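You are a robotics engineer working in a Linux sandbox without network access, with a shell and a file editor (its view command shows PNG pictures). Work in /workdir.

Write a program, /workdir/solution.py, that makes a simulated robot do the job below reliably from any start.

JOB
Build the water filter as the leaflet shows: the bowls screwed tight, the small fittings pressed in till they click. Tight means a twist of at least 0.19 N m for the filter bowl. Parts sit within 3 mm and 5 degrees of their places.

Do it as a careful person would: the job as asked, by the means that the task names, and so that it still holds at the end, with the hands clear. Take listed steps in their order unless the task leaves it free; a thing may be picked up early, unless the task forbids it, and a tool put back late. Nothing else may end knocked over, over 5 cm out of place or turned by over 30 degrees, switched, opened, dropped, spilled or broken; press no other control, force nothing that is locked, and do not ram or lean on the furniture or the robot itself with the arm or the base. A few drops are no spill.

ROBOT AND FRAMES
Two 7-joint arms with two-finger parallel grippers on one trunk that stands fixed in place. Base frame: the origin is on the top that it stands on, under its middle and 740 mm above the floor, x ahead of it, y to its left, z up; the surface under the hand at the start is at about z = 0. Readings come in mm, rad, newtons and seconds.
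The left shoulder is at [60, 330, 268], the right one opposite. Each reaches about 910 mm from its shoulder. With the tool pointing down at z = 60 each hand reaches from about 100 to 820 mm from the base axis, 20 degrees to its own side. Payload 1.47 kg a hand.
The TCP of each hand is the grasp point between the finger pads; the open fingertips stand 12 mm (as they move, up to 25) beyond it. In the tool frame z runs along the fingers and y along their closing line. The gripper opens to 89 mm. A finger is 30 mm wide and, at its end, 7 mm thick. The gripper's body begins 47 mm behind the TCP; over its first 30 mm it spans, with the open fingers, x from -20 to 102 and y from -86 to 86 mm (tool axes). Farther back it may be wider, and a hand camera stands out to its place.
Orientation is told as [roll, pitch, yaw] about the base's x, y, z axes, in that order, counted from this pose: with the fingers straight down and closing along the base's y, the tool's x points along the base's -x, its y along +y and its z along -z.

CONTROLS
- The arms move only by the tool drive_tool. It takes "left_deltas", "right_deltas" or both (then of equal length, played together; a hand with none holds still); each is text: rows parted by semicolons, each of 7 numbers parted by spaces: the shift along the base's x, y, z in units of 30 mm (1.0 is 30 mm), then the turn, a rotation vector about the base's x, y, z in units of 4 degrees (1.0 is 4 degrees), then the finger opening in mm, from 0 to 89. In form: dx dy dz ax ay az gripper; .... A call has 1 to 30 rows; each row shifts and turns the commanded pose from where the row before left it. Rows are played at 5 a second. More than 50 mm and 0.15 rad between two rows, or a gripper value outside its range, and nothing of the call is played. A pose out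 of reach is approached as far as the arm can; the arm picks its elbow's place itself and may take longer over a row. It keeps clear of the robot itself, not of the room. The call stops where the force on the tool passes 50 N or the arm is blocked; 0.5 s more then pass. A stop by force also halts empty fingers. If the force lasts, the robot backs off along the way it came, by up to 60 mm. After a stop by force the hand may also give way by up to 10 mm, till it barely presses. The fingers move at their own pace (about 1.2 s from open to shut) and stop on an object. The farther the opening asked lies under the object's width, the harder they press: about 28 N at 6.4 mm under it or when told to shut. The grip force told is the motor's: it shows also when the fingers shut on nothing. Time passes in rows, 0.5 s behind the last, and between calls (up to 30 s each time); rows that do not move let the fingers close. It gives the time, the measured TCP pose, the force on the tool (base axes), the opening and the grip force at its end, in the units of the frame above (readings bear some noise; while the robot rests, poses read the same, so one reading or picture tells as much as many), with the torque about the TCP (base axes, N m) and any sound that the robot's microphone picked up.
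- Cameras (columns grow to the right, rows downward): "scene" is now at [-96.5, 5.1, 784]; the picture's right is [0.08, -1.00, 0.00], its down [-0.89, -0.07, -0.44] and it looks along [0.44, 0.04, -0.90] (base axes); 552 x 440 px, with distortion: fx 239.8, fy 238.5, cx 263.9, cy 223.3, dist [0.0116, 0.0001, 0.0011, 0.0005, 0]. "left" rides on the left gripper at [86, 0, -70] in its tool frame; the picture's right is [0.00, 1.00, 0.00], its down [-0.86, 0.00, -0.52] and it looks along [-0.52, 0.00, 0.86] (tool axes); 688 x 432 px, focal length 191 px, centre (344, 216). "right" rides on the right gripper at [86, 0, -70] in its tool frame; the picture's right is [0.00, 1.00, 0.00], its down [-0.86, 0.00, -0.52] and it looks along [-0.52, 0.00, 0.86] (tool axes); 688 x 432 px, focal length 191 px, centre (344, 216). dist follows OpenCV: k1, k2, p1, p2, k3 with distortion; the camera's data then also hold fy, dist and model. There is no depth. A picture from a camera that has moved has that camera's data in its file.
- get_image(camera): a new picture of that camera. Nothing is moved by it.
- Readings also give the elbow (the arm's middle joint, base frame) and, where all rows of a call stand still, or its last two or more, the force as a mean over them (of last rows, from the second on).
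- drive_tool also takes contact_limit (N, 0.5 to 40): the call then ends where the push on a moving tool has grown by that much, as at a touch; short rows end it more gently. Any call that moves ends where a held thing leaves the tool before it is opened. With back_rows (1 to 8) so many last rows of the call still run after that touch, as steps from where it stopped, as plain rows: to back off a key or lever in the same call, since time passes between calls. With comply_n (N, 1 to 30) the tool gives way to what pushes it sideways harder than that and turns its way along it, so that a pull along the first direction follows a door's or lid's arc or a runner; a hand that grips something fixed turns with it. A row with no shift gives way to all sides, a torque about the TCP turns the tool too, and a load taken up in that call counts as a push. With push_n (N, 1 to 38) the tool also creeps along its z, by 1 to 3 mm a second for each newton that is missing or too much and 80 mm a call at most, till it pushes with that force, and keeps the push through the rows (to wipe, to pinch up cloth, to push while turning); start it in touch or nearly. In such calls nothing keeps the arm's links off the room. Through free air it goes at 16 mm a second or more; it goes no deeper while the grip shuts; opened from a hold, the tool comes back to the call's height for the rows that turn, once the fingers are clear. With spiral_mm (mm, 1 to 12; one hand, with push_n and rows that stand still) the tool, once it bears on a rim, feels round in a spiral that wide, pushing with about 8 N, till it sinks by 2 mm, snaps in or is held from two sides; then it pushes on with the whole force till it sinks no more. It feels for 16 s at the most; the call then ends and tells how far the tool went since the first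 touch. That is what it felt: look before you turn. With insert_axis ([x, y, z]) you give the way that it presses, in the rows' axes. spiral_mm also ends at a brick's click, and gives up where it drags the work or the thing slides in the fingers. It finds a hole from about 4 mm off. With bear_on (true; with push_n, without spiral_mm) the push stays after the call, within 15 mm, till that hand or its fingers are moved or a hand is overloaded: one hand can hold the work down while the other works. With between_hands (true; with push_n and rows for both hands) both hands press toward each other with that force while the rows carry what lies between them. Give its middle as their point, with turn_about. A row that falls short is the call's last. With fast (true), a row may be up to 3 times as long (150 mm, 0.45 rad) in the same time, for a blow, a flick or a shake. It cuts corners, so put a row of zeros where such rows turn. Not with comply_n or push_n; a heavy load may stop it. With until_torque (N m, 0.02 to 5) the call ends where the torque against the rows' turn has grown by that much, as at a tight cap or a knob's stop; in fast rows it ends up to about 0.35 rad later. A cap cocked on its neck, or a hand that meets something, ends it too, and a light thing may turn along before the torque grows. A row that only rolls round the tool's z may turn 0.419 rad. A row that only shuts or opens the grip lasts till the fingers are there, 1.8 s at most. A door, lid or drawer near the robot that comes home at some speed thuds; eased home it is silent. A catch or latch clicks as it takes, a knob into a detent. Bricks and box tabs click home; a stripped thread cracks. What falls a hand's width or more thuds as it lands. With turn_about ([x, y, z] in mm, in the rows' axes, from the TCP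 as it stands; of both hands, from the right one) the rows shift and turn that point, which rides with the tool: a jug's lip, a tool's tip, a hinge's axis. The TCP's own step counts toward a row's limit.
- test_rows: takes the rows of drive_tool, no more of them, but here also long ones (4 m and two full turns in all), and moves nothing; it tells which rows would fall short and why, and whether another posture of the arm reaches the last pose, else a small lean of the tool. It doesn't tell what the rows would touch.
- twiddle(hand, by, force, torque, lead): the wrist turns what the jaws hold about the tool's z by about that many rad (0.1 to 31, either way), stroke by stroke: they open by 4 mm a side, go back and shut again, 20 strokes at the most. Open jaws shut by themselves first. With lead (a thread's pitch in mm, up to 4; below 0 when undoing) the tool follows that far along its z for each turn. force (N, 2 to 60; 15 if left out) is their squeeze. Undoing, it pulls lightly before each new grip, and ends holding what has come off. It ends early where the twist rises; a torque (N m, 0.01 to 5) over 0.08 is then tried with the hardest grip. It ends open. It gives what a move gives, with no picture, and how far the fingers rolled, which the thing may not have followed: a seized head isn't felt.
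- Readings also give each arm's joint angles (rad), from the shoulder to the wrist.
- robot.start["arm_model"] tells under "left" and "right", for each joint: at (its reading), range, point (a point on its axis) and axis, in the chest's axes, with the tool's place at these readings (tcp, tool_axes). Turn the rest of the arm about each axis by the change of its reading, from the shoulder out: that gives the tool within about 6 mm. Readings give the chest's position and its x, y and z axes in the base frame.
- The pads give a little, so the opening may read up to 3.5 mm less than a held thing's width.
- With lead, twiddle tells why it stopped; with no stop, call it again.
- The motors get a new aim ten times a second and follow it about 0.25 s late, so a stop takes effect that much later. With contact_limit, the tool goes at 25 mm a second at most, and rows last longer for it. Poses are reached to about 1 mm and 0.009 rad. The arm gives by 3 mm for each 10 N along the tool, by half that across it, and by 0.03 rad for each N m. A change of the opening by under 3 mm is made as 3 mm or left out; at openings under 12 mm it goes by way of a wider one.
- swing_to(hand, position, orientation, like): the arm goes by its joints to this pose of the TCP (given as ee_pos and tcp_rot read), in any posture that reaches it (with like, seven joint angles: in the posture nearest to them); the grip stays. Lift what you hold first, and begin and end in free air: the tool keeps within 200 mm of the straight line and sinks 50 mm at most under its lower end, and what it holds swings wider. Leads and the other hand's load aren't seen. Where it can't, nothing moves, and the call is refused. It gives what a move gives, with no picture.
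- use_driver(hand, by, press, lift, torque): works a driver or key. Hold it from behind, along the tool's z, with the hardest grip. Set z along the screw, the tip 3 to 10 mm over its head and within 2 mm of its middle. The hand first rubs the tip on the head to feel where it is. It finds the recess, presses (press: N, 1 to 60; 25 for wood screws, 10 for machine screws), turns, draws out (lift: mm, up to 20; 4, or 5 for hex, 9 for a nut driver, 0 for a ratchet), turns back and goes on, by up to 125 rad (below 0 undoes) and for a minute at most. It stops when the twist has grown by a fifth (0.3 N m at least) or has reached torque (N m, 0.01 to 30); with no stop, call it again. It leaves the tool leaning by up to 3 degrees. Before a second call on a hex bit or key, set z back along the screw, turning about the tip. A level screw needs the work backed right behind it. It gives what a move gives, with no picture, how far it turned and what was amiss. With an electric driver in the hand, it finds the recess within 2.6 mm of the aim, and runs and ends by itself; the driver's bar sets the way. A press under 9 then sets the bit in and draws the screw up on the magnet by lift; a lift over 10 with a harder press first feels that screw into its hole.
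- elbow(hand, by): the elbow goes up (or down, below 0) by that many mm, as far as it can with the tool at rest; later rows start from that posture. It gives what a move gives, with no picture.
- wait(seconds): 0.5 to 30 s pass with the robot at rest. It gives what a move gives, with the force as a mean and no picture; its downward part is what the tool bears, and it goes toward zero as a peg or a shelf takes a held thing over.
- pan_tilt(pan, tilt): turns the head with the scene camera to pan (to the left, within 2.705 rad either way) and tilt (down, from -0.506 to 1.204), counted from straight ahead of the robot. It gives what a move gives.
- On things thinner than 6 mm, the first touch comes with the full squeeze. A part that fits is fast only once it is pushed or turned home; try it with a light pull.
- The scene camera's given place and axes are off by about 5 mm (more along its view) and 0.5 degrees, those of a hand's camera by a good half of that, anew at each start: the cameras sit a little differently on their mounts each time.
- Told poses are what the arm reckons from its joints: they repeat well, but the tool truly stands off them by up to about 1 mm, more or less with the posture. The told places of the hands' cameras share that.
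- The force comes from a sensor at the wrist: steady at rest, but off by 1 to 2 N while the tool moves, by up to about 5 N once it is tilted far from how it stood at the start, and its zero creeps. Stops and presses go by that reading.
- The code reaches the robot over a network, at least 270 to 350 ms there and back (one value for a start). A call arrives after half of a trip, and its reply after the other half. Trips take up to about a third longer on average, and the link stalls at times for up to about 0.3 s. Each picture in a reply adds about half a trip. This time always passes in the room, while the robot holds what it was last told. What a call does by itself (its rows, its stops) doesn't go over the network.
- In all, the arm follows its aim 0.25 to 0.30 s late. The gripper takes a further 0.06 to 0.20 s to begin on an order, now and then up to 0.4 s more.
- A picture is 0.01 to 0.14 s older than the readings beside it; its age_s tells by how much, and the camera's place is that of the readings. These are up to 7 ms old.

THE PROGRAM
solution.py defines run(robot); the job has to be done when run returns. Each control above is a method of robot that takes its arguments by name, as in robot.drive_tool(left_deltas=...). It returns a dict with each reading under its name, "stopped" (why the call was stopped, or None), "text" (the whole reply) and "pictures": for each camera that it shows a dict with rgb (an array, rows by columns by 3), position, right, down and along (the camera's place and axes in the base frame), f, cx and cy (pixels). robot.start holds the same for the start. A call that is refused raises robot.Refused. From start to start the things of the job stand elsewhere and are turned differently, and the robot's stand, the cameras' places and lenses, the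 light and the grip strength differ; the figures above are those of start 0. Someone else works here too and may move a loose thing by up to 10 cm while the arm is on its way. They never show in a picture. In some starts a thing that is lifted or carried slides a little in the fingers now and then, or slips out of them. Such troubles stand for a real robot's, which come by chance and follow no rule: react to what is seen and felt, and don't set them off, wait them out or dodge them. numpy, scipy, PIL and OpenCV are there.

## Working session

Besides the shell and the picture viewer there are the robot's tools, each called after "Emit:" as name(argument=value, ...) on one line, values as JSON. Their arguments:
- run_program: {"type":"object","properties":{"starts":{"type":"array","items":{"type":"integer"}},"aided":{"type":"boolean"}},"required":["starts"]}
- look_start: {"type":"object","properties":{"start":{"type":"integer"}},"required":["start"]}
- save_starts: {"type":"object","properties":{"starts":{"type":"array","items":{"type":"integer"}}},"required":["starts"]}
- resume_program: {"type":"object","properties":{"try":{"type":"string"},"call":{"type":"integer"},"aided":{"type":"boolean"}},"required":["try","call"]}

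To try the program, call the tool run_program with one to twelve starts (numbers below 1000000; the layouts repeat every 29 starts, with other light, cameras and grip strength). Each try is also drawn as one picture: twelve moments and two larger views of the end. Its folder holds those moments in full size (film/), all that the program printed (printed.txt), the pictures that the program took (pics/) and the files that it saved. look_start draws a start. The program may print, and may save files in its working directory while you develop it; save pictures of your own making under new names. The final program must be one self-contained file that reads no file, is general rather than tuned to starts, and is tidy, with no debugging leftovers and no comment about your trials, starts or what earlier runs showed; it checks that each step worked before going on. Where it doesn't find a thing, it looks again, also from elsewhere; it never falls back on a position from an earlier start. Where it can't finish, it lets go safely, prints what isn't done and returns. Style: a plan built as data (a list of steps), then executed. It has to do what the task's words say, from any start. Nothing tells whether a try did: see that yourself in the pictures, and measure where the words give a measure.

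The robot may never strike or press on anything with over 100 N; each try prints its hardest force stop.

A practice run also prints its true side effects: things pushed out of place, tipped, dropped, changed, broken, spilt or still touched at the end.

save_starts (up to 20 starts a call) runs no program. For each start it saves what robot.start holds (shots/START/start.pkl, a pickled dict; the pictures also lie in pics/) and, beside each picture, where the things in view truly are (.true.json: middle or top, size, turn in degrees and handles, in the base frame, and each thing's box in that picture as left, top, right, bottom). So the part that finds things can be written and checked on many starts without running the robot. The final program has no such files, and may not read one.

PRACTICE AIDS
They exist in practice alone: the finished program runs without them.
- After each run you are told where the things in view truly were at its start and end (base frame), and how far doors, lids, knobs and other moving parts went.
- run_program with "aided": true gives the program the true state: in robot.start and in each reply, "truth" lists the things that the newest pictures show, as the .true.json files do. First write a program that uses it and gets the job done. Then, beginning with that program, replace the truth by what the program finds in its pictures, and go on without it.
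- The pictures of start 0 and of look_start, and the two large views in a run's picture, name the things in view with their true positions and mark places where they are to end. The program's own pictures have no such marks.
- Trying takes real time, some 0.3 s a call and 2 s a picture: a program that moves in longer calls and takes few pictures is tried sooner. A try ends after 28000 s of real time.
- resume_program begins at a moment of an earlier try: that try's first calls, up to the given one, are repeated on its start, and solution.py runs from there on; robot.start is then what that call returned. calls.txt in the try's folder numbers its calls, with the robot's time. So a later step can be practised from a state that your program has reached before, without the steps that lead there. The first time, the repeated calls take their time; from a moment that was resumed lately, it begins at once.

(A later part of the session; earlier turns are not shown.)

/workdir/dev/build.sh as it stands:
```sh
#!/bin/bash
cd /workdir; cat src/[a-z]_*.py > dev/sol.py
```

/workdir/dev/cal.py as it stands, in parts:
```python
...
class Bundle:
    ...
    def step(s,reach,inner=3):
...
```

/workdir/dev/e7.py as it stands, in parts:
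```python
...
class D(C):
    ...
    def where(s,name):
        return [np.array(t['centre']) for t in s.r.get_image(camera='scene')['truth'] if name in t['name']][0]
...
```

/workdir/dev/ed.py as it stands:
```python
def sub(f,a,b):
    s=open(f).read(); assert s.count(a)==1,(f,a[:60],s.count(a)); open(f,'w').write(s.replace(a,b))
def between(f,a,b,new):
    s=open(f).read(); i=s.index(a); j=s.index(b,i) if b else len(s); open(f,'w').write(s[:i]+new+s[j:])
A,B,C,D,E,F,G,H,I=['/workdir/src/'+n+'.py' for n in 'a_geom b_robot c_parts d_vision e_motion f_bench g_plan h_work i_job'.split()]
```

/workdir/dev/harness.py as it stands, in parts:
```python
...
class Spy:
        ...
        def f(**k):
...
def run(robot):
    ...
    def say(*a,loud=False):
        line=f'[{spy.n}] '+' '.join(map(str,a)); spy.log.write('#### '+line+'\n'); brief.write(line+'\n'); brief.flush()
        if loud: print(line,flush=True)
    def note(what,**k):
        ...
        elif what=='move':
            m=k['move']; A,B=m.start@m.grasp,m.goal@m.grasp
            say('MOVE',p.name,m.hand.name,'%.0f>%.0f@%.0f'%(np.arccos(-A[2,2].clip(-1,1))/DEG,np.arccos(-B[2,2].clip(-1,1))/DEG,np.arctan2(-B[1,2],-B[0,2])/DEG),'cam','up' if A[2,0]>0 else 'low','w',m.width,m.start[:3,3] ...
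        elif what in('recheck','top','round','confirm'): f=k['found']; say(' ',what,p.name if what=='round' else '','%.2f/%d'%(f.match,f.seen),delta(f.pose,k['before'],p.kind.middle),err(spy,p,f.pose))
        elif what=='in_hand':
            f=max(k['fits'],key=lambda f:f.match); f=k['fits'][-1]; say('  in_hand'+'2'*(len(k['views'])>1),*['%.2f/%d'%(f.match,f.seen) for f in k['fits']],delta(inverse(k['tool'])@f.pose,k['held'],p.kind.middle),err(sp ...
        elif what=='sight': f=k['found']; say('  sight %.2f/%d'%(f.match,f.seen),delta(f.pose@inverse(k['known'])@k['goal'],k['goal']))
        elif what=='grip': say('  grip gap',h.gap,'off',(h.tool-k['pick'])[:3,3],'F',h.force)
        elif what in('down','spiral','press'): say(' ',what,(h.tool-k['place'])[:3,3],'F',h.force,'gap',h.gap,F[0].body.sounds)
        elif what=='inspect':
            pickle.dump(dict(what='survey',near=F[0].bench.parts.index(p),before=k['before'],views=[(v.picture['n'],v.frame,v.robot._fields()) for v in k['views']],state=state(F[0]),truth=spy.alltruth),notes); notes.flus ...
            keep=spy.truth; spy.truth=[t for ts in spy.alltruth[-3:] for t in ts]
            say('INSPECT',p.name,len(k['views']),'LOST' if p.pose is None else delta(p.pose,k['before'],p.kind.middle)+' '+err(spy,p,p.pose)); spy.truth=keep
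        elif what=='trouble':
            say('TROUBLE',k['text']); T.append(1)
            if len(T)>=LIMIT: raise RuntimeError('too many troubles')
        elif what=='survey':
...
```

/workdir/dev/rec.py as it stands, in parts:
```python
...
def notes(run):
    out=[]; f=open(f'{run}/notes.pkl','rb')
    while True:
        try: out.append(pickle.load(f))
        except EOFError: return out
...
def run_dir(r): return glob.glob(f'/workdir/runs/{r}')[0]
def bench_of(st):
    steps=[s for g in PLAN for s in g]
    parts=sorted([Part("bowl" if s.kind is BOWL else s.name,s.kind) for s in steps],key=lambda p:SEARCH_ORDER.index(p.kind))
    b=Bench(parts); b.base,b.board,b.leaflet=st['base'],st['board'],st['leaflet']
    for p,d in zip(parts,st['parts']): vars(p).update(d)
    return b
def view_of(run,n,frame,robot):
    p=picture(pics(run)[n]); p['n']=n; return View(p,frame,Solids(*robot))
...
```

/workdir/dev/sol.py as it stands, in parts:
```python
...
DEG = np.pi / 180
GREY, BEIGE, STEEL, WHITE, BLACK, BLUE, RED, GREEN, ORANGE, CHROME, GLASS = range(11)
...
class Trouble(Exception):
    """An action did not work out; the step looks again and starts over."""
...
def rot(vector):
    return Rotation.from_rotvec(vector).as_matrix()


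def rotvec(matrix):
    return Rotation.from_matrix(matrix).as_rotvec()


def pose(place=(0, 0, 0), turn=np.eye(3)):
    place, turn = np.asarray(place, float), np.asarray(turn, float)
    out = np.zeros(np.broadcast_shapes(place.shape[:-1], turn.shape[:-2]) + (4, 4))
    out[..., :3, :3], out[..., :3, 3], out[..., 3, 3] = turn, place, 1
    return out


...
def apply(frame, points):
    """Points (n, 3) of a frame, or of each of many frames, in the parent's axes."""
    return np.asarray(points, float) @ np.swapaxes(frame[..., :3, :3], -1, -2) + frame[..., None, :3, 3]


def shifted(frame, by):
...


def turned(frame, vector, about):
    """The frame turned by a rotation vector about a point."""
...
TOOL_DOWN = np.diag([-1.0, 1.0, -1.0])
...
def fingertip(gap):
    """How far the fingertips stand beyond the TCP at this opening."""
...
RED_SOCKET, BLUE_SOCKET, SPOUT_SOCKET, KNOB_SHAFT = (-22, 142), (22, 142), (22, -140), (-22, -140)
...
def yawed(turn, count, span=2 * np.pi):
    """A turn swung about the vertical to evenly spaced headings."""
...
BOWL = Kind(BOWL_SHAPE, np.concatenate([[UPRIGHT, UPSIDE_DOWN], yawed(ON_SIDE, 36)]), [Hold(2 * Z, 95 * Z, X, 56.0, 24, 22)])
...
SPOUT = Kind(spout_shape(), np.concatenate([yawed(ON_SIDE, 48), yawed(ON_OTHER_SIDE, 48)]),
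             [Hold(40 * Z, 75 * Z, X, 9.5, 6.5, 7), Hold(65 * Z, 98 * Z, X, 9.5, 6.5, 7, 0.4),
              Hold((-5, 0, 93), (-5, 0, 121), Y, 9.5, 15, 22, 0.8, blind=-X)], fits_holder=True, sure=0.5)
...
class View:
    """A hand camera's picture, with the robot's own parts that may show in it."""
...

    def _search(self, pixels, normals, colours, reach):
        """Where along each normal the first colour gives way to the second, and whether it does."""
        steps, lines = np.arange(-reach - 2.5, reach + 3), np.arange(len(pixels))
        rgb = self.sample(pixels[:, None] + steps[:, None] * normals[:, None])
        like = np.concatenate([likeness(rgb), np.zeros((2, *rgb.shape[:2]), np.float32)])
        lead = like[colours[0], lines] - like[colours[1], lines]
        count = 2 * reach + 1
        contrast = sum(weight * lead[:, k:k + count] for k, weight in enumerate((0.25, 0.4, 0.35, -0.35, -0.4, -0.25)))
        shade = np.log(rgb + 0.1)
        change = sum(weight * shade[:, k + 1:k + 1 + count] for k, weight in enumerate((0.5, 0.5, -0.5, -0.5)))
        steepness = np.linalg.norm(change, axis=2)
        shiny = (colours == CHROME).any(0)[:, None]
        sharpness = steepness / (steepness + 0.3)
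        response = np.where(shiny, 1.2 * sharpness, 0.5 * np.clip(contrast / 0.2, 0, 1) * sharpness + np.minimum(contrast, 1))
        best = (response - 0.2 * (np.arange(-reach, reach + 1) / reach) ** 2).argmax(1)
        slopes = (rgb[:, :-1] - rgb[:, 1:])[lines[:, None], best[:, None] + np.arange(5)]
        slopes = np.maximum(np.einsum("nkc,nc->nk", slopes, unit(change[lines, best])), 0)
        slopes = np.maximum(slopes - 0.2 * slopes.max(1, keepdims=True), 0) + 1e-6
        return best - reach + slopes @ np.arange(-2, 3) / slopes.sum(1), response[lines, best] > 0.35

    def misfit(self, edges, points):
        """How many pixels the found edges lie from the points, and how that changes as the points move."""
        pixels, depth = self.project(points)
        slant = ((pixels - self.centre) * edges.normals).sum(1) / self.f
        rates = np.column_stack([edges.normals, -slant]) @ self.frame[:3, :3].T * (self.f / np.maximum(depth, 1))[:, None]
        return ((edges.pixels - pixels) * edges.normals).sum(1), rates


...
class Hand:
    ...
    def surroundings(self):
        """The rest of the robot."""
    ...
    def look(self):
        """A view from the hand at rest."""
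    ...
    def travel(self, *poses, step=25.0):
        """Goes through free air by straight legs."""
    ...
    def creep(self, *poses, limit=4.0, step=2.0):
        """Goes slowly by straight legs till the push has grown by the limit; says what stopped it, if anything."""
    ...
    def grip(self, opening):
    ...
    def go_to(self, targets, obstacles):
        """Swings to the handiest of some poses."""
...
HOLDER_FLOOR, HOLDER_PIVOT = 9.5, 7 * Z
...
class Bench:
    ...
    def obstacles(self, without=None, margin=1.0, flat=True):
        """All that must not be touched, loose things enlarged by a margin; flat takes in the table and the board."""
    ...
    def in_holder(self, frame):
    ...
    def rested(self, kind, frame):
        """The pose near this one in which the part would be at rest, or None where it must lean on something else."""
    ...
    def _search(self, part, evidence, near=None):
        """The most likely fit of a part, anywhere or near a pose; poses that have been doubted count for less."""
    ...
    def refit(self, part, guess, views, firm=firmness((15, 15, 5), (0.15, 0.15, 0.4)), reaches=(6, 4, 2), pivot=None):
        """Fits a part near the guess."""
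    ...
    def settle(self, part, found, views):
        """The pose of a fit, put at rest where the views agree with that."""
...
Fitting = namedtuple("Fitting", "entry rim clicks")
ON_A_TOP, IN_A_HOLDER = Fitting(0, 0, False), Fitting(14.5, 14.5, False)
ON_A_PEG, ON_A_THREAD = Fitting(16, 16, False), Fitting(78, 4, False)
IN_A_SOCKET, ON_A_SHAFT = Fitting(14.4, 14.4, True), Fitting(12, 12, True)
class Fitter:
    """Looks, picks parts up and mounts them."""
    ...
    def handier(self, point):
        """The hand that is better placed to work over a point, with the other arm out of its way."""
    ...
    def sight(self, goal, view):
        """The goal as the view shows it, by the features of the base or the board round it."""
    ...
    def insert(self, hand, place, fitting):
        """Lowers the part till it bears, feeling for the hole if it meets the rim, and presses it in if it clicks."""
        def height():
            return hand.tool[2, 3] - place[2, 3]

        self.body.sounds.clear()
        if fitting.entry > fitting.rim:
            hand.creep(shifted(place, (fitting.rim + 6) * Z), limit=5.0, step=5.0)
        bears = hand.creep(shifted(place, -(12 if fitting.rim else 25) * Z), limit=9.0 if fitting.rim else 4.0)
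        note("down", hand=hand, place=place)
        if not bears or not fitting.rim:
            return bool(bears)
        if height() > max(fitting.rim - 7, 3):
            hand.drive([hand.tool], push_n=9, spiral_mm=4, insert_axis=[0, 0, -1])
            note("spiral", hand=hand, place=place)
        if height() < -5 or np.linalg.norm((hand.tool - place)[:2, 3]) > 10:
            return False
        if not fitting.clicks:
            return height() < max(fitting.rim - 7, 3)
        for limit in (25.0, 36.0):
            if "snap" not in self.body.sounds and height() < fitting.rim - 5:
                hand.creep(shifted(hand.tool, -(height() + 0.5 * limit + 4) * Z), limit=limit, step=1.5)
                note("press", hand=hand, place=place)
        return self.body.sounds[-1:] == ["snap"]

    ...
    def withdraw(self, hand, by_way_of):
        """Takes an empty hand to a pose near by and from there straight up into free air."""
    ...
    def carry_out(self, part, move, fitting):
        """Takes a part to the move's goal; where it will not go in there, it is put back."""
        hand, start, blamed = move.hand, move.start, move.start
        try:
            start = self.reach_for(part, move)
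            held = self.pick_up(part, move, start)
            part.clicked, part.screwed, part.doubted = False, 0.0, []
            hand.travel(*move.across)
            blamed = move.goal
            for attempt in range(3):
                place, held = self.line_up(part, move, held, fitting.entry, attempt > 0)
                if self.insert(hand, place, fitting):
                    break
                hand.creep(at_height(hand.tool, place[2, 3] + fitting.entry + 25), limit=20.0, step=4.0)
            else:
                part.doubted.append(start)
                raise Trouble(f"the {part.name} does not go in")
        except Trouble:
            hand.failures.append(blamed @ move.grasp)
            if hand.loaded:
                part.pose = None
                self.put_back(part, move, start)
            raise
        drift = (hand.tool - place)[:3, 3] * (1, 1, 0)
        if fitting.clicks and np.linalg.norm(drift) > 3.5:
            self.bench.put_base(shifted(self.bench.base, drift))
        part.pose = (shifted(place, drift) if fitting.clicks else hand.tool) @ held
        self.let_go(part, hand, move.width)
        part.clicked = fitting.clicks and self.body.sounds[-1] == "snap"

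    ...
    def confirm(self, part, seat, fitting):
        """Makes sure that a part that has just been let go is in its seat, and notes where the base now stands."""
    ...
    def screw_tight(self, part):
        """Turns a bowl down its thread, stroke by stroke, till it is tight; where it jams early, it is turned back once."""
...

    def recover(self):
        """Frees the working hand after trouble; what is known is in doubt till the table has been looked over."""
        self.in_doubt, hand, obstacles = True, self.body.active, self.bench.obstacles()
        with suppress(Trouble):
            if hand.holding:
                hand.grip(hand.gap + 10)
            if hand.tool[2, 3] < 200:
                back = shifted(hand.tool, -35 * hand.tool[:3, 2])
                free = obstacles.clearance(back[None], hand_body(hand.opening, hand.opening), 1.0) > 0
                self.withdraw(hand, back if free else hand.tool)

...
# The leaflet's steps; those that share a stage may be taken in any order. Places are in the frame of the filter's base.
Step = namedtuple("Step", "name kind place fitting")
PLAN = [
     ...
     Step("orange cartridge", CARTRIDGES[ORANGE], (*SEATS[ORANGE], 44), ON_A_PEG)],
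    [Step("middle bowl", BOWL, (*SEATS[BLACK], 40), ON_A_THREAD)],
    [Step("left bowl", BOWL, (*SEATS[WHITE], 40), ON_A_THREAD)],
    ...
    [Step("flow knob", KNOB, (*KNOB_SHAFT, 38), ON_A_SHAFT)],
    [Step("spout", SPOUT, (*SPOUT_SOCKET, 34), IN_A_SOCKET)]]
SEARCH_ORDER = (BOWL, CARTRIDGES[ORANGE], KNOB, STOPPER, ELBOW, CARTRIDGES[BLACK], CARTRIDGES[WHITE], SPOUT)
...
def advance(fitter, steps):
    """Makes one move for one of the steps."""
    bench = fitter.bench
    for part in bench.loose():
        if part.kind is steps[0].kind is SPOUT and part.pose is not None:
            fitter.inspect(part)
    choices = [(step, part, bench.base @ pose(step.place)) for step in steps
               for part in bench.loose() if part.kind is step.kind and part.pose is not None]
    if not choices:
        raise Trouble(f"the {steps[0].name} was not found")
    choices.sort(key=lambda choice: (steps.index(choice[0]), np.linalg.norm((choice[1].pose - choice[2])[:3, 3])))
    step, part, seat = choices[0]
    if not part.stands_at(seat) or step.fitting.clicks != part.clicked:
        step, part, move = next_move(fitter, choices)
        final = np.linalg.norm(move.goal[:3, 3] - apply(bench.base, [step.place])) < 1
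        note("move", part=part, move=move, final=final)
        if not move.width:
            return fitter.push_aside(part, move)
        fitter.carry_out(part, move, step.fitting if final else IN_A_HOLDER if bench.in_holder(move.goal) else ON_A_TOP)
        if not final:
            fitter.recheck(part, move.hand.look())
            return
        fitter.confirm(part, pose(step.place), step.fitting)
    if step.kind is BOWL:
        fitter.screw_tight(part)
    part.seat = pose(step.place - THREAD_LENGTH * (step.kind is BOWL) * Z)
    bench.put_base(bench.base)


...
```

```bash
cd /workdir/dev; python3 - <<'E'
from ed import *
sub(H,'''    def recover(self):''','''    def straighten(self, part):
        """Squeezes the bend of the mounted spout between the flat pads, which turns it to its heading."""
        bench, width = self.bench, SPOUT.holds[0].width
        grasps = pose((-14, 0, 109 + fingertip(width)), yawed(TOOL_DOWN, 2))
        hand = self.handier(part.pose[:3, 3])
        hand.go_to(shifted(part.pose @ grasps, 70 * Z), bench.obstacles() + hand.surroundings())
        top = max(self.sight(part.pose, hand.look()) @ grasps, key=lambda top: top[:3, 0] @ hand.tool[:3, 0])
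        hand.grip(45)
        hand.travel(shifted(top, 35 * Z), step=8)
        if hand.creep(top, limit=5.0, step=4.0):
            raise Trouble("the fingers met something above the spout")
        self.body.sounds.clear()
        hand.grip(0)
        note("squeeze", hand=hand, place=top)
        flat = abs(hand.gap - width) < 1.8
        hand.grip(30)
        self.withdraw(hand, hand.tool)
        part.clicked &= "pop" not in self.body.sounds
        if not flat or not part.clicked:
            raise Trouble("the spout does not point as it should")

    def recover(self):''')
sub('/workdir/dev/harness.py',"elif what in('down','spiral','press'): say(' ',what,(h.tool-k['place'])[:3,3],'F',h.force,","elif what in('down','spiral','press','squeeze'): say(' ',what,(h.tool-k['place'])[:3,3],'F',h.force,*['M',h.moment*100]*(what=='squeeze'),")
E
bash build.sh; cat > opts.py <<'E'
def _w(f,plan):
    p=[p for p in f.bench.parts if p.kind is SPOUT][0]
    f.straighten(p)
    f.confirm(p,p.seat,IN_A_SOCKET)
sol.work_through=_w
E
echo '{"try":"018_start6","call":83}' > resume.json; tail -3 ../runs/018_start6/calls.txt; sed -n 82,86p ../runs/018_start6/calls.txt | cut -c1-150
```

```text
243 505.0 s swing_to
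244 507.7 s swing_to
245 510.3 s drive_tool
82 184.6 s wait
83 184.9 s get_image
84 188.9 s swing_to
85 191.3 s swing_to
86 194.3 s swing_to
```

Emit:
resume_program(try="018_start6", call=83, aided=true)

```text
start 6: the program ran to its end; ended at 205 s after 11 calls; force stops 0; side effects: none; picture: runs/019_start6/film.png
truly, at the start (base frame, mm): white cartridge middle [124.0, -127.0, 17.0], turned -86.0 degrees; black cartridge middle [198.0, 317.0, 44.0], turned 47.0 degrees; orange cartridge middle [229.0, -300.0, 17.0], turned -3.0 degrees; filter bowl middle [405.0, 90.0, 36.0], turned 0.0 degrees; filter bowl middle [380.0, 182.0, 36.0], turned -116.0 degrees; filter bowl middle [290.0, -295.0, 31.0], turned 30.0 degrees; filter spout middle [403.0, -27.0, 76.0], turned 0.0 degrees; inlet elbow middle [460.0, 324.0, 8.0], turned 159.0 degrees; flush stopper middle [402.0, 374.0, 18.0], turned -123.0 degrees; flow knob middle [327.0, -47.0, 19.0], turned -21.0 degrees; water filter leaflet middle [553.0, 85.0, 133.0], turned -90.0 degrees; filter base middle [246.0, 85.0, 39.0], turned -90.0 degrees; beige work board middle [308.0, 85.0, 12.0], turned -90.0 degrees
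truly, at the end (base frame, mm): white cartridge middle [124.0, -127.0, 17.0], turned -86.0 degrees; black cartridge middle [198.0, 317.0, 44.0], turned 47.0 degrees; orange cartridge middle [229.0, -300.0, 17.0], turned -3.0 degrees; filter bowl middle [405.0, 90.0, 36.0], turned 0.0 degrees; filter bowl middle [380.0, 183.0, 37.0], turned 39.0 degrees; filter bowl middle [290.0, -295.0, 31.0], turned 30.0 degrees; filter spout middle [244.0, -55.0, 109.0], turned -90.0 degrees; inlet elbow middle [460.0, 324.0, 8.0], turned 159.0 degrees; flush stopper middle [402.0, 374.0, 18.0], turned -123.0 degrees; flow knob middle [327.0, -47.0, 19.0], turned -21.0 degrees; filter base middle [246.0, 85.0, 39.0], turned -90.0 degrees; beige work board middle [308.0, 85.0, 12.0], turned -90.0 degrees; water filter leaflet middle [553.0, 85.0, 133.0], turned -90.0 degrees
[94] Traceback (most recent call last):
  File "/workdir/dev/harness.py", line 89, in run
    try: sol.run(spy)
         ~~~~~~~^^^^^
  File "/workdir/dev/sol.py", line 1997, in run
    work_through(fitter, PLAN)
    ~~~~~~~~~~~~^^^^^^^^^^^^^^
  File "<string>", line 3, in _w
  File "/workdir/dev/sol.py", line 1882, in straighten
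    raise Trouble("the spout does not point as it should")
sol.Trouble: the spout does not point as it should
```

```bash
cd /workdir; cut -c1-260 runs/019_start6/log.txt | head -20
```

```text
84 t187 drive_tool right  rows1 g89.0 p[267.8 -21.7 226.5] r[-0.2 29.3 89.8] F[-0.4 -0.1 -0.2] M[-0.01, -0.06, 0.02] gap88.3/0.0 
85 t190 swing_to right  p[253.4 -56.4 245.5] r[  0.2  -0.3 180. ] F[-0.2  0.2  0. ] M[-0.03, -0.02, -0.01] gap88.3/0.2 dq0.04 
86 t192 wait  {'seconds': 0.5} 
87 t0 get_image  {'camera': 'right'} 
#### [87]   sight 0.80/807 [ 1.   1.1 -0.2][-0.   0.  -0.1]
88 t194 drive_tool right  rows1 g45.0 p[253.4 -56.3 245.5] r[  0.2  -0.3 179.9] F[-0.1  0.2  0. ] M[-0.03, -0.01, 0.0] gap44.3/0.1 
89 t196 drive_tool right  rows5 g45.0 p[254.4 -56.5 211. ] r[ -0.2   0.3 179.9] F[-0.3 -0.1  0.4] M[0.02, -0.05, -0.01] gap44.3/0.1 
90 t199 drive_tool right {'contact_limit': 5.0} rows9 g45.0 p[254.6 -55.7 175.8] r[ -0.2   0.3 179.9] F[-0.5 -0.2  0.1] M[0.04, -0.07, 0.0] gap44.3/0.1 
91 t200 drive_tool right  rows1 g0.00 p[254.6 -55.9 175.8] r[   0.1    0.2 -179.9] F[-0.2 -0.1 -0.2] M[0.02, -0.02, -0.01] gap9.9/27.4 heard: pop
#### [91]   squeeze [ 0.2 -0.3  0.1] F [-0.2 -0.1 -0.2] M [ 2. -2. -1.] gap 9.9 ['pop']
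92 t202 drive_tool right  rows1 g30.0 p[254.6 -55.9 175.8] r[   0.1    0.2 -179.9] F[-0.1  0.  -0.1] M[0.01, -0.01, 0.0] gap30.1/0.0 heard: snap
93 t204 drive_tool right {'contact_limit': 10.0} rows5 g30.0 p[254.1 -55.5 196.4] r[   0.1    0.3 -179.9] F[-0.3 -0.1 -0.1] M[0.02, -0.05, -0.01] gap30.1/0.0 
94 t205 drive_tool right  rows3 g30.0 p[254.7 -56.2 235.6] r[   0.    -0.2 -179.9] F[-0.2  0.1 -0.3] M[0.0, -0.03, -0.01] gap30.1/0.1 
#### [94] Traceback (most recent call last):
  File "/workdir/dev/harness.py", line 89, in run
    try: sol.run(spy)
         ~~~~~~~^^^^^
  File "/workdir/dev/sol.py", line 1997, in run
    work_through(fitter, PLAN)
    ~~~~~~~~~~~~^^^^^^^^^^^^^^
```

```bash
cd /workdir/dev; python3 - <<'E'
from ed import *
between(H,'    def straighten(self, part):','    def recover(self):','''    def press_spout(self, part):
        """Takes the spout by its bend, so that the flat pads turn it to its heading, and presses it in."""
        bench, width = self.bench, SPOUT.holds[0].width
        hand, seat = self.handier(part.pose[:3, 3]), pose((*SPOUT_SOCKET, 34))
        grasps = pose((-14, 0, 109 + fingertip(width)), yawed(TOOL_DOWN, 2))
        hand.go_to(shifted(bench.base @ seat @ grasps, 70 * Z), bench.obstacles() + hand.surroundings())
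        place = max(self.sight(bench.base @ seat, hand.look()) @ grasps, key=lambda top: top[:3, 0] @ hand.tool[:3, 0])
        hand.grip(50)
        hand.travel(shifted(place, 35 * Z), step=8)
        if hand.creep(shifted(place, 1.5 * Z), limit=5.0, step=4.0):
            raise Trouble("the fingers met something above the spout")
        self.body.sounds[:] = ["snap"] * part.clicked
        hand.grip(0)
        note("squeeze", hand=hand, place=place)
        flat = abs(hand.gap - width) < 1.8
        if flat:
            self.press(hand, place, IN_A_SOCKET)
        hand.grip(30)
        self.withdraw(hand, hand.tool)
        part.clicked = flat and self.body.sounds[-1:] == ["snap"]
        self.confirm(part, seat, IN_A_SOCKET)

''')
sub(H,'''        if not fitting.clicks:
            return height() < max(fitting.rim - 7, 3)
        for limit in (25.0, 36.0):
            if "snap" not in self.body.sounds and height() < fitting.rim - 5:
                hand.creep(shifted(hand.tool, -(height() + 0.5 * limit + 4) * Z), limit=limit, step=1.5)
                note("press", hand=hand, place=place)
''','''        return self.press(hand, place, fitting) if fitting.clicks else height() < max(fitting.rim - 7, 3)

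    def press(self, hand, place, fitting):
        """Presses a part that has found its hole straight down, and harder if need be; tells whether it has clicked."""
        for limit in (25.0, 36.0):
            height = hand.tool[2, 3] - place[2, 3]
            if self.body.sounds[-1:] != ["snap"] and height < fitting.rim - 5:
                hand.creep(shifted(hand.tool, -(max(height, 0) + 0.5 * limit + 4) * Z), limit=limit, step=1.5)
                note("press", hand=hand, place=place)
''')
sub(H,'part.clicked = fitting.clicks and self.body.sounds[-1] == "snap"','part.clicked = self.body.sounds[-1:] == ["snap"]')
sub(H,'ON_A_TOP, IN_A_HOLDER = ','ON_A_TOP, IN_A_HOLE = ')
sub(I,'IN_A_HOLDER if','IN_A_HOLE if')
sub(I,'''Step = namedtuple("Step", "name kind place fitting")''','''Step = namedtuple("Step", "name kind place fitting finish", defaults=[None])''')
s=open(I).read().replace('40), ON_A_THREAD)]','40), ON_A_THREAD, Fitter.screw_tight)]').replace('(*SPOUT_SOCKET, 34), IN_A_SOCKET)','(*SPOUT_SOCKET, 34), IN_A_HOLE, Fitter.press_spout)'); open(I,'w').write(s)
sub(I,'step.fitting.clicks != part.clicked:','(step.fitting.clicks and not part.clicked):')
sub(I,'''    if step.kind is BOWL:
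        fitter.screw_tight(part)
''','''    if step.finish:
        step.finish(fitter, part)
''')
E
bash build.sh; cat t_sv.py
```

```text
import sys; sys.path.insert(0,'/workdir/dev')
from rec import *
import time,types
for r in sys.argv[1:]:
    run=run_dir(r); first=True
    for k in notes(run):
        if k['what']!='survey' or 'near' in k: continue
        views=[view_of(run,*v) for v in k['views']]; b=bench_of(k['state']); t=time.process_time()
        for p in b.loose(): p.pose=None
        ev=Evidence(views); b.find_fixtures(ev); ms={}
        acc=Bench._accept
        def a2(s,part,found,*a): ms[id(part)]=found and found.match; acc(s,part,found,*a)
        b._accept=types.MethodType(a2,b); b.find_parts(ev)
        spy=types.SimpleNamespace(truth=[t for ts in k['truth'][-len(views):] for t in ts])
        print(r,k['views'][-1][0],' | '.join(p.name[:6]+' %.2f '%(ms[id(p)] or 0)+('NONE' if p.pose is None else harness.err(spy,p,p.pose)[3:]) for p in b.loose() if not p.certain or p.kind in(SPOUT,KNOB)),'t%.0f'%(time.process_time()-t),flush=True)
```

```bash
cd /workdir/dev; cat > t_chrome.py <<'E'
import sys; sys.path.insert(0,'/workdir/dev')
from rec import *
import types,time
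# spout fits from perturbed good poses, in recorded views
def truepose(truth,P):
    t=[t for t in truth if 'spout' in t['name']]
    if not t: return None
    t=t[0]; yaw=(t['yaw']+90)*DEG; R=rot(yaw*Z)
    R=R@rot(-t['tilt']*DEG*Y)
    return t,R
rng=np.random.default_rng(0); C=[]
for r in sorted(glob.glob('/workdir/runs/01[78]_*')):
    r=os.path.basename(r); run=run_dir(r)
    for k in notes(run):
        if k['what']=='survey':
            b=bench_of(k['state']); p=b.parts[-1]
            if p.seat is not None or p.pose is None or not b.in_holder(p.pose): continue
            if 'near' in k and k['near']!=len(b.parts)-1: continue
            tr=truepose([t for ts in k['truth'][-len(k['views']):] for t in ts],p.pose)
            if tr and sum(c[0]==r for c in C)<2: C.append((r,'near' if 'near' in k else 'far',k['views'],b,tr))
print(len(C))
def trial(name):
    out={'near':[],'far':[]}
    for r,what,vs,b,(t,R) in C:
        run=run_dir(r); views=[view_of(run,*v) for v in vs]; p=b.parts[-1]; rng=np.random.default_rng(1)
        base=b.rested(SPOUT,p.pose); T=pose(apply(base,[HOLDER_PIVOT])[0]-R@HOLDER_PIVOT,R)
        fs=[]
        for j in range(5):
            G=turned(T,rng.normal(size=3)*(3,3,7)*DEG,apply(T,[HOLDER_PIVOT])[0])
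            f=b.refit(p,G,views); P=b.settle(p,f,views)
            e=rotvec(P[:3,:3]@R.T)/DEG; fs.append((f.match,np.hypot(*e[:2]),abs(e[2])))
        fs=np.array(fs); out[what].append(np.r_[fs.mean(0),fs[fs[:,0].argmax()]])
    for w,o in out.items(): o=np.array(o); print(name,w,len(o),'mean',o.mean(0).round(2),'max',o.max(0).round(1),'minmatch',o.min(0)[[0,3]].round(2),flush=True)
np.set_printoptions(precision=2)
src=open('/workdir/dev/sol.py').read(); i=src.index('    def _search(self, pixels'); j=src.index('    def misfit'); import textwrap
code=textwrap.dedent(src[i:j])
old='np.where(shiny, 1.2 * sharpness,'
for name,new in eval(sys.argv[1]).items():
    ns=dict(vars(sol)); c=code.replace(old,'np.where(shiny, '+new+',')
    c=c.replace('    response =','''    side = np.where(colours[0] == CHROME, 1, -1)[:, None]
    calm = np.linalg.norm(shade[:, 1:] - shade[:, :-1], axis=2)
    before, after = calm[:, :count], calm[:, 4:]
    outer = np.where(side > 0, after, before)
    ramp = side * np.arange(-reach, reach + 1) / reach
    response =''')
    exec(c,ns); View._search=ns['_search']; trial(name)
E
OMP_NUM_THREADS=1 timeout 550 python3 t_chrome.py "{'old':'1.2*sharpness','con':'1.0*sharpness+0.5*np.clip(contrast,0,1)','calm':'1.3*sharpness*(1-np.clip(outer/(steepness+.05),0,.6))','ramp':'1.2*sharpness+0.15*ramp'}"
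```

```text
16
old near 3 mean [0.54 2.73 2.44 0.63 0.73 1.89] max [0.6 3.  3.4 0.7 1.  3.9] minmatch [0.45 0.57]
old far 13 mean [0.61 1.4  2.54 0.7  0.72 1.31] max [0.7 2.7 5.5 0.8 1.8 5. ] minmatch [0.53 0.59]
con near 3 mean [0.55 2.48 1.93 0.71 0.53 1.03] max [0.6 2.8 2.9 0.8 0.9 1.8] minmatch [0.53 0.61]
con far 13 mean [0.66 0.87 1.05 0.74 0.62 0.57] max [0.8 1.9 2.3 0.8 1.5 1.9] minmatch [0.58 0.63]
calm near 3 mean [0.5  2.53 1.69 0.59 0.72 1.66] max [0.6 3.1 2.4 0.7 1.1 2.7] minmatch [0.42 0.51]
calm far 13 mean [0.57 1.26 2.28 0.67 0.59 0.65] max [0.7 2.8 5.1 0.8 1.6 2.4] minmatch [0.47 0.55]
ramp near 3 mean [0.57 1.89 2.11 0.68 0.72 1.24] max [0.7 2.4 2.6 0.8 1.1 2.7] minmatch [0.52 0.6 ]
ramp far 13 mean [0.65 0.78 1.64 0.74 0.68 0.74] max [0.8 2.1 4.7 0.9 1.8 2.6] minmatch [0.55 0.63]
```

```bash
cd /workdir/dev; OMP_NUM_THREADS=1 timeout 560 python3 t_chrome.py "{'con2':'0.9*sharpness+0.9*np.clip(contrast,0,1)','conramp':'1.0*sharpness+0.5*np.clip(contrast,0,1)+0.1*ramp','conneg':'1.05*sharpness+0.6*np.clip(contrast,-1,1)','conramp2':'1.0*sharpness+0.7*np.clip(contrast,0,1)+0.15*ramp'}"
```

```text
16
con2 near 3 mean [0.52 2.28 2.01 0.7  0.54 1.08] max [0.6 2.7 4.1 0.7 1.  1.5] minmatch [0.5  0.61]
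con2 far 13 mean [0.65 0.79 0.79 0.71 0.62 0.55] max [0.8 2.  1.5 0.8 1.4 1.4] minmatch [0.53 0.58]
conramp near 3 mean [0.56 1.97 1.76 0.72 0.55 1.03] max [0.6 2.5 3.1 0.8 1.  1.8] minmatch [0.53 0.59]
conramp far 13 mean [0.68 0.7  0.71 0.74 0.62 0.56] max [0.8 2.1 1.6 0.8 1.7 1.5] minmatch [0.57 0.63]
conneg near 3 mean [0.54 2.27 2.1  0.71 0.53 1.06] max [0.6 2.6 3.  0.8 0.9 1.6] minmatch [0.51 0.61]
conneg far 13 mean [0.67 0.77 0.83 0.73 0.64 0.59] max [0.8 1.7 1.7 0.8 1.6 1.6] minmatch [0.56 0.62]
conramp2 near 3 mean [0.56 1.8  1.64 0.72 0.5  0.84] max [0.6 2.4 2.6 0.8 1.  1.1] minmatch [0.52 0.59]
conramp2 far 13 mean [0.68 0.68 0.73 0.73 0.64 0.51] max [0.8 1.9 1.6 0.8 1.7 1.2] minmatch [0.55 0.6 ]
```

```bash
cd /workdir/dev; python3 - <<'E'
from ed import *
sub(D,'''        shiny = (colours == CHROME).any(0)[:, None]
        sharpness = steepness / (steepness + 0.3)
        response = np.where(shiny, 1.2 * sharpness, 0.5 * np.clip(contrast / 0.2, 0, 1) * sharpness + np.minimum(contrast, 1))
        best = (response - 0.2 * (np.arange(-reach, reach + 1) / reach) ** 2).argmax(1)
''','''        sharpness, away = steepness / (steepness + 0.3), np.arange(-reach, reach + 1) / reach
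        shiny = (colours[0] == CHROME)[:, None] * 1.0 - (colours[1] == CHROME)[:, None]
        response = np.where(shiny, sharpness + 0.6 * np.clip(contrast, 0, 1) + 0.12 * shiny * away,
                            0.5 * np.clip(contrast / 0.2, 0, 1) * sharpness + np.minimum(contrast, 1))
        best = (response - 0.2 * away ** 2).argmax(1)
''')
sub(D,'''"""Where along each normal the first colour gives way to the second, and whether it does."""''','''"""Where along each normal the first colour gives way to the second, and whether it does.

        Chrome has no colour of its own and is full of edges, of which the outermost are preferred.
        """''')
E
bash build.sh; cat > opts.py <<'E'
_w=sol.work_through
sol.work_through=lambda f,plan: _w(f,[plan[7]])
E
```

```text
(no output)
```

Emit:
run_program(starts=[6,37,50,51,16], aided=true)

```text
start 6: the program ran to its end; ended at 202 s after 95 calls; force stops 0; side effects: none; picture: runs/020_start6/film.png
truly, at the start (base frame, mm): white cartridge middle [124.0, -127.0, 17.0], turned -86.0 degrees; black cartridge middle [198.0, 317.0, 44.0], turned 47.0 degrees; orange cartridge middle [229.0, -300.0, 17.0], turned -3.0 degrees; filter bowl middle [405.0, 90.0, 36.0], turned 0.0 degrees; filter bowl middle [380.0, 182.0, 36.0], turned -116.0 degrees; filter bowl middle [290.0, -295.0, 31.0], turned 30.0 degrees; filter spout middle [403.0, -27.0, 76.0], turned 0.0 degrees; inlet elbow middle [460.0, 324.0, 8.0], turned 159.0 degrees; flush stopper middle [402.0, 374.0, 18.0], turned -123.0 degrees; flow knob middle [327.0, -47.0, 19.0], turned -21.0 degrees; water filter leaflet middle [553.0, 85.0, 133.0], turned -90.0 degrees; filter base middle [246.0, 85.0, 39.0], turned -90.0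 degrees; beige work board middle [308.0, 85.0, 12.0], turned -90.0 degrees
truly, at the end (base frame, mm): white cartridge middle [124.0, -127.0, 17.0], turned -86.0 degrees; black cartridge middle [198.0, 317.0, 44.0], turned 47.0 degrees; orange cartridge middle [229.0, -300.0, 17.0], turned -3.0 degrees; filter bowl middle [405.0, 90.0, 36.0], turned 0.0 degrees; filter bowl middle [380.0, 183.0, 37.0], turned 151.0 degrees; filter bowl middle [290.0, -295.0, 31.0], turned 30.0 degrees; filter spout middle [243.0, -55.0, 109.0], turned -89.0 degrees; inlet elbow middle [460.0, 324.0, 8.0], turned 159.0 degrees; flush stopper middle [402.0, 374.0, 18.0], turned -123.0 degrees; flow knob middle [327.0, -47.0, 19.0], turned -21.0 degrees
Not done: black cartridge, white cartridge, orange cartridge, middle bowl, left bowl, right bowl, flush stopper, inlet elbow, flow knob.
[95] END t202 cpu24 real291 rss183

start 37: the program ran to its end; ended at 207 s after 99 calls; force stops 0; side effects: none; picture: runs/020_start37/film.png
truly, at the start (base frame, mm): white cartridge middle [119.0, -208.0, 17.0], turned 90.0 degrees; black cartridge middle [314.0, 284.0, 44.0], turned 83.0 degrees; orange cartridge middle [247.0, -293.0, 44.0], turned 75.0 degrees; filter bowl middle [391.0, 214.0, 36.0], turned -45.0 degrees; filter bowl middle [267.0, -182.0, 36.0], turned -26.0 degrees; filter bowl middle [437.0, -289.0, 35.0], turned -18.0 degrees; filter spout middle [403.0, -77.0, 76.0], turned 0.0 degrees; inlet elbow middle [169.0, 232.0, 12.0], turned 168.0 degrees; flush stopper middle [361.0, 360.0, 18.0], turned 113.0 degrees; flow knob middle [424.0, 12.0, 19.0], turned 116.0 degrees; water filter leaflet middle [593.0, 42.0, 133.0], turned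 -91.0 degrees; filter base middle [246.0, 35.0, 39.0], turned -90.0 degrees; beige work board middle [308.0, 35.0, 12.0], turned -90.0 degrees
truly, at the end (base frame, mm): white cartridge middle [119.0, -208.0, 17.0], turned 90.0 degrees; black cartridge middle [314.0, 284.0, 44.0], turned 83.0 degrees; orange cartridge middle [247.0, -293.0, 44.0], turned 75.0 degrees; filter bowl middle [391.0, 214.0, 37.0], turned -136.0 degrees; filter bowl middle [266.0, -182.0, 37.0], turned -117.0 degrees; filter bowl middle [437.0, -289.0, 35.0], turned -18.0 degrees; filter spout middle [245.0, -105.0, 109.0], turned -91.0 degrees; inlet elbow middle [169.0, 232.0, 12.0], turned 169.0 degrees; flush stopper middle [361.0, 360.0, 18.0], turned 113.0 degrees; flow knob middle [424.0, 12.0, 19.0], turned 116.0 degrees
Not done: black cartridge, white cartridge, orange cartridge, middle bowl, left bowl, right bowl, flush stopper, inlet elbow, flow knob.
[99] END t207 cpu24 real296 rss183

start 50: the program ran to its end; ended at 210 s after 98 calls; force stops 0; side effects: none; picture: runs/020_start50/film.png
truly, at the start (base frame, mm): white cartridge middle [445.0, -276.0, 17.0], turned 90.0 degrees; black cartridge middle [129.0, 187.0, 44.0], turned 47.0 degrees; orange cartridge middle [347.0, -325.0, 44.0], turned 89.0 degrees; filter bowl middle [295.0, -62.0, 36.0], turned -108.0 degrees; filter bowl middle [308.0, -205.0, 57.0], turned -90.0 degrees; filter bowl middle [283.0, -361.0, 34.0], turned -31.0 degrees; filter spout middle [353.0, -127.0, 76.0], turned 0.0 degrees; inlet elbow middle [154.0, 262.0, 16.0], turned 94.0 degrees; flush stopper middle [306.0, 336.0, 16.0], turned 123.0 degrees; flow knob middle [373.0, 71.0, 19.0], turned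 83.0 degrees; water filter leaflet middle [544.0, 51.0, 133.0], turned -82.0 degrees; filter base middle [196.0, -15.0, 39.0], turned -90.0 degrees; beige work board middle [258.0, -15.0, 12.0], turned -90.0 degrees
truly, at the end (base frame, mm): white cartridge middle [445.0, -276.0, 17.0], turned 90.0 degrees; black cartridge middle [129.0, 187.0, 44.0], turned 47.0 degrees; orange cartridge middle [347.0, -325.0, 44.0], turned 89.0 degrees; filter bowl middle [295.0, -62.0, 37.0], turned 160.0 degrees; filter bowl middle [308.0, -205.0, 57.0], turned -90.0 degrees; filter bowl middle [283.0, -361.0, 34.0], turned -31.0 degrees; filter spout middle [195.0, -155.0, 109.0], turned -91.0 degrees; inlet elbow middle [154.0, 262.0, 16.0], turned 95.0 degrees; flush stopper middle [306.0, 336.0, 16.0], turned 123.0 degrees; flow knob middle [373.0, 71.0, 19.0], turned 83.0 degrees
Not done: black cartridge, white cartridge, orange cartridge, middle bowl, left bowl, right bowl, flush stopper, inlet elbow, flow knob.
[98] END t210 cpu24 real288 rss183

start 51: the program ran to its end; ended at 224 s after 105 calls; force stops 0; side effects: none; picture: runs/020_start51/film.png
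truly, at the start (base frame, mm): white cartridge middle [75.0, -98.0, 17.0], turned 0.0 degrees; black cartridge middle [274.0, 214.0, 44.0], turned -5.0 degrees; orange cartridge middle [240.0, -337.0, 44.0], turned 173.0 degrees; filter bowl middle [346.0, 138.0, 36.0], turned 145.0 degrees; filter bowl middle [307.0, 55.0, 36.0], turned -94.0 degrees; filter bowl middle [176.0, -301.0, 36.0], turned -90.0 degrees; filter spout middle [353.0, -127.0, 76.0], turned 0.0 degrees; inlet elbow middle [308.0, 260.0, 30.0], turned -90.0 degrees; flush stopper middle [322.0, 376.0, 10.0], turned 91.0 degrees; flow knob middle [291.0, -134.0, 19.0], turned -118.0 degrees; water filter leaflet middle [532.0, 35.0, 133.0], turned -83.0 degrees; beige work board middle [258.0, -15.0, 12.0], turned -90.0 degrees; filter base middle [196.0, -15.0, 39.0], turned -90.0 degrees
truly, at the end (base frame, mm): white cartridge middle [75.0, -98.0, 17.0], turned 0.0 degrees; black cartridge middle [274.0, 214.0, 44.0], turned -5.0 degrees; orange cartridge middle [240.0, -337.0, 44.0], turned 173.0 degrees; filter bowl middle [346.0, 138.0, 36.0], turned 145.0 degrees; filter bowl middle [307.0, 55.0, 37.0], turned 175.0 degrees; filter bowl middle [176.0, -301.0, 37.0], turned 168.0 degrees; filter spout middle [195.0, -155.0, 109.0], turned -91.0 degrees; inlet elbow middle [308.0, 260.0, 30.0], turned -90.0 degrees; flush stopper middle [322.0, 376.0, 10.0], turned 91.0 degrees; flow knob middle [291.0, -134.0, 19.0], turned -118.0 degrees
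Not done: black cartridge, white cartridge, orange cartridge, middle bowl, left bowl, right bowl, flush stopper, inlet elbow, flow knob.
[105] END t224 cpu25 real311 rss183

start 16: the program ran to its end; ended at 187 s after 92 calls; force stops 0; side effects: none; picture: runs/020_start16/film.png
truly, at the start (base frame, mm): white cartridge middle [127.0, -172.0, 17.0], turned 174.0 degrees; black cartridge middle [335.0, 350.0, 44.0], turned -56.0 degrees; orange cartridge middle [270.0, -297.0, 17.0], turned 96.0 degrees; filter bowl middle [358.0, 275.0, 57.0], turned -90.0 degrees; filter bowl middle [379.0, 78.0, 36.0], turned -88.0 degrees; filter bowl middle [368.0, -249.0, 35.0], turned -90.0 degrees; filter spout middle [403.0, -27.0, 76.0], turned 0.0 degrees; inlet elbow middle [454.0, 326.0, 12.0], turned 36.0 degrees; flush stopper middle [331.0, 411.0, 18.0], turned 114.0 degrees; flow knob middle [368.0, 192.0, 19.0], turned 167.0 degrees; water filter leaflet middle [561.0, 36.0, 133.0], turned -93.0 degrees; beige work board middle [308.0, 85.0, 12.0], turned -90.0 degrees; filter base middle [246.0, 85.0, 39.0], turned -90.0 degrees
truly, at the end (base frame, mm): white cartridge middle [127.0, -172.0, 17.0], turned 174.0 degrees; black cartridge middle [335.0, 350.0, 44.0], turned -56.0 degrees; orange cartridge middle [270.0, -297.0, 17.0], turned 96.0 degrees; filter bowl middle [358.0, 275.0, 57.0], turned -90.0 degrees; filter bowl middle [379.0, 78.0, 37.0], turned -178.0 degrees; filter bowl middle [368.0, -249.0, 35.0], turned -90.0 degrees; filter spout middle [244.0, -55.0, 109.0], turned -90.0 degrees; inlet elbow middle [454.0, 326.0, 12.0], turned 36.0 degrees; flush stopper middle [331.0, 411.0, 18.0], turned 114.0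 degrees; flow knob middle [368.0, 192.0, 19.0], turned 167.0 degrees
Not done: black cartridge, white cartridge, orange cartridge, middle bowl, left bowl, right bowl, flush stopper, inlet elbow, flow knob.
[92] END t187 cpu24 real263 rss183
```

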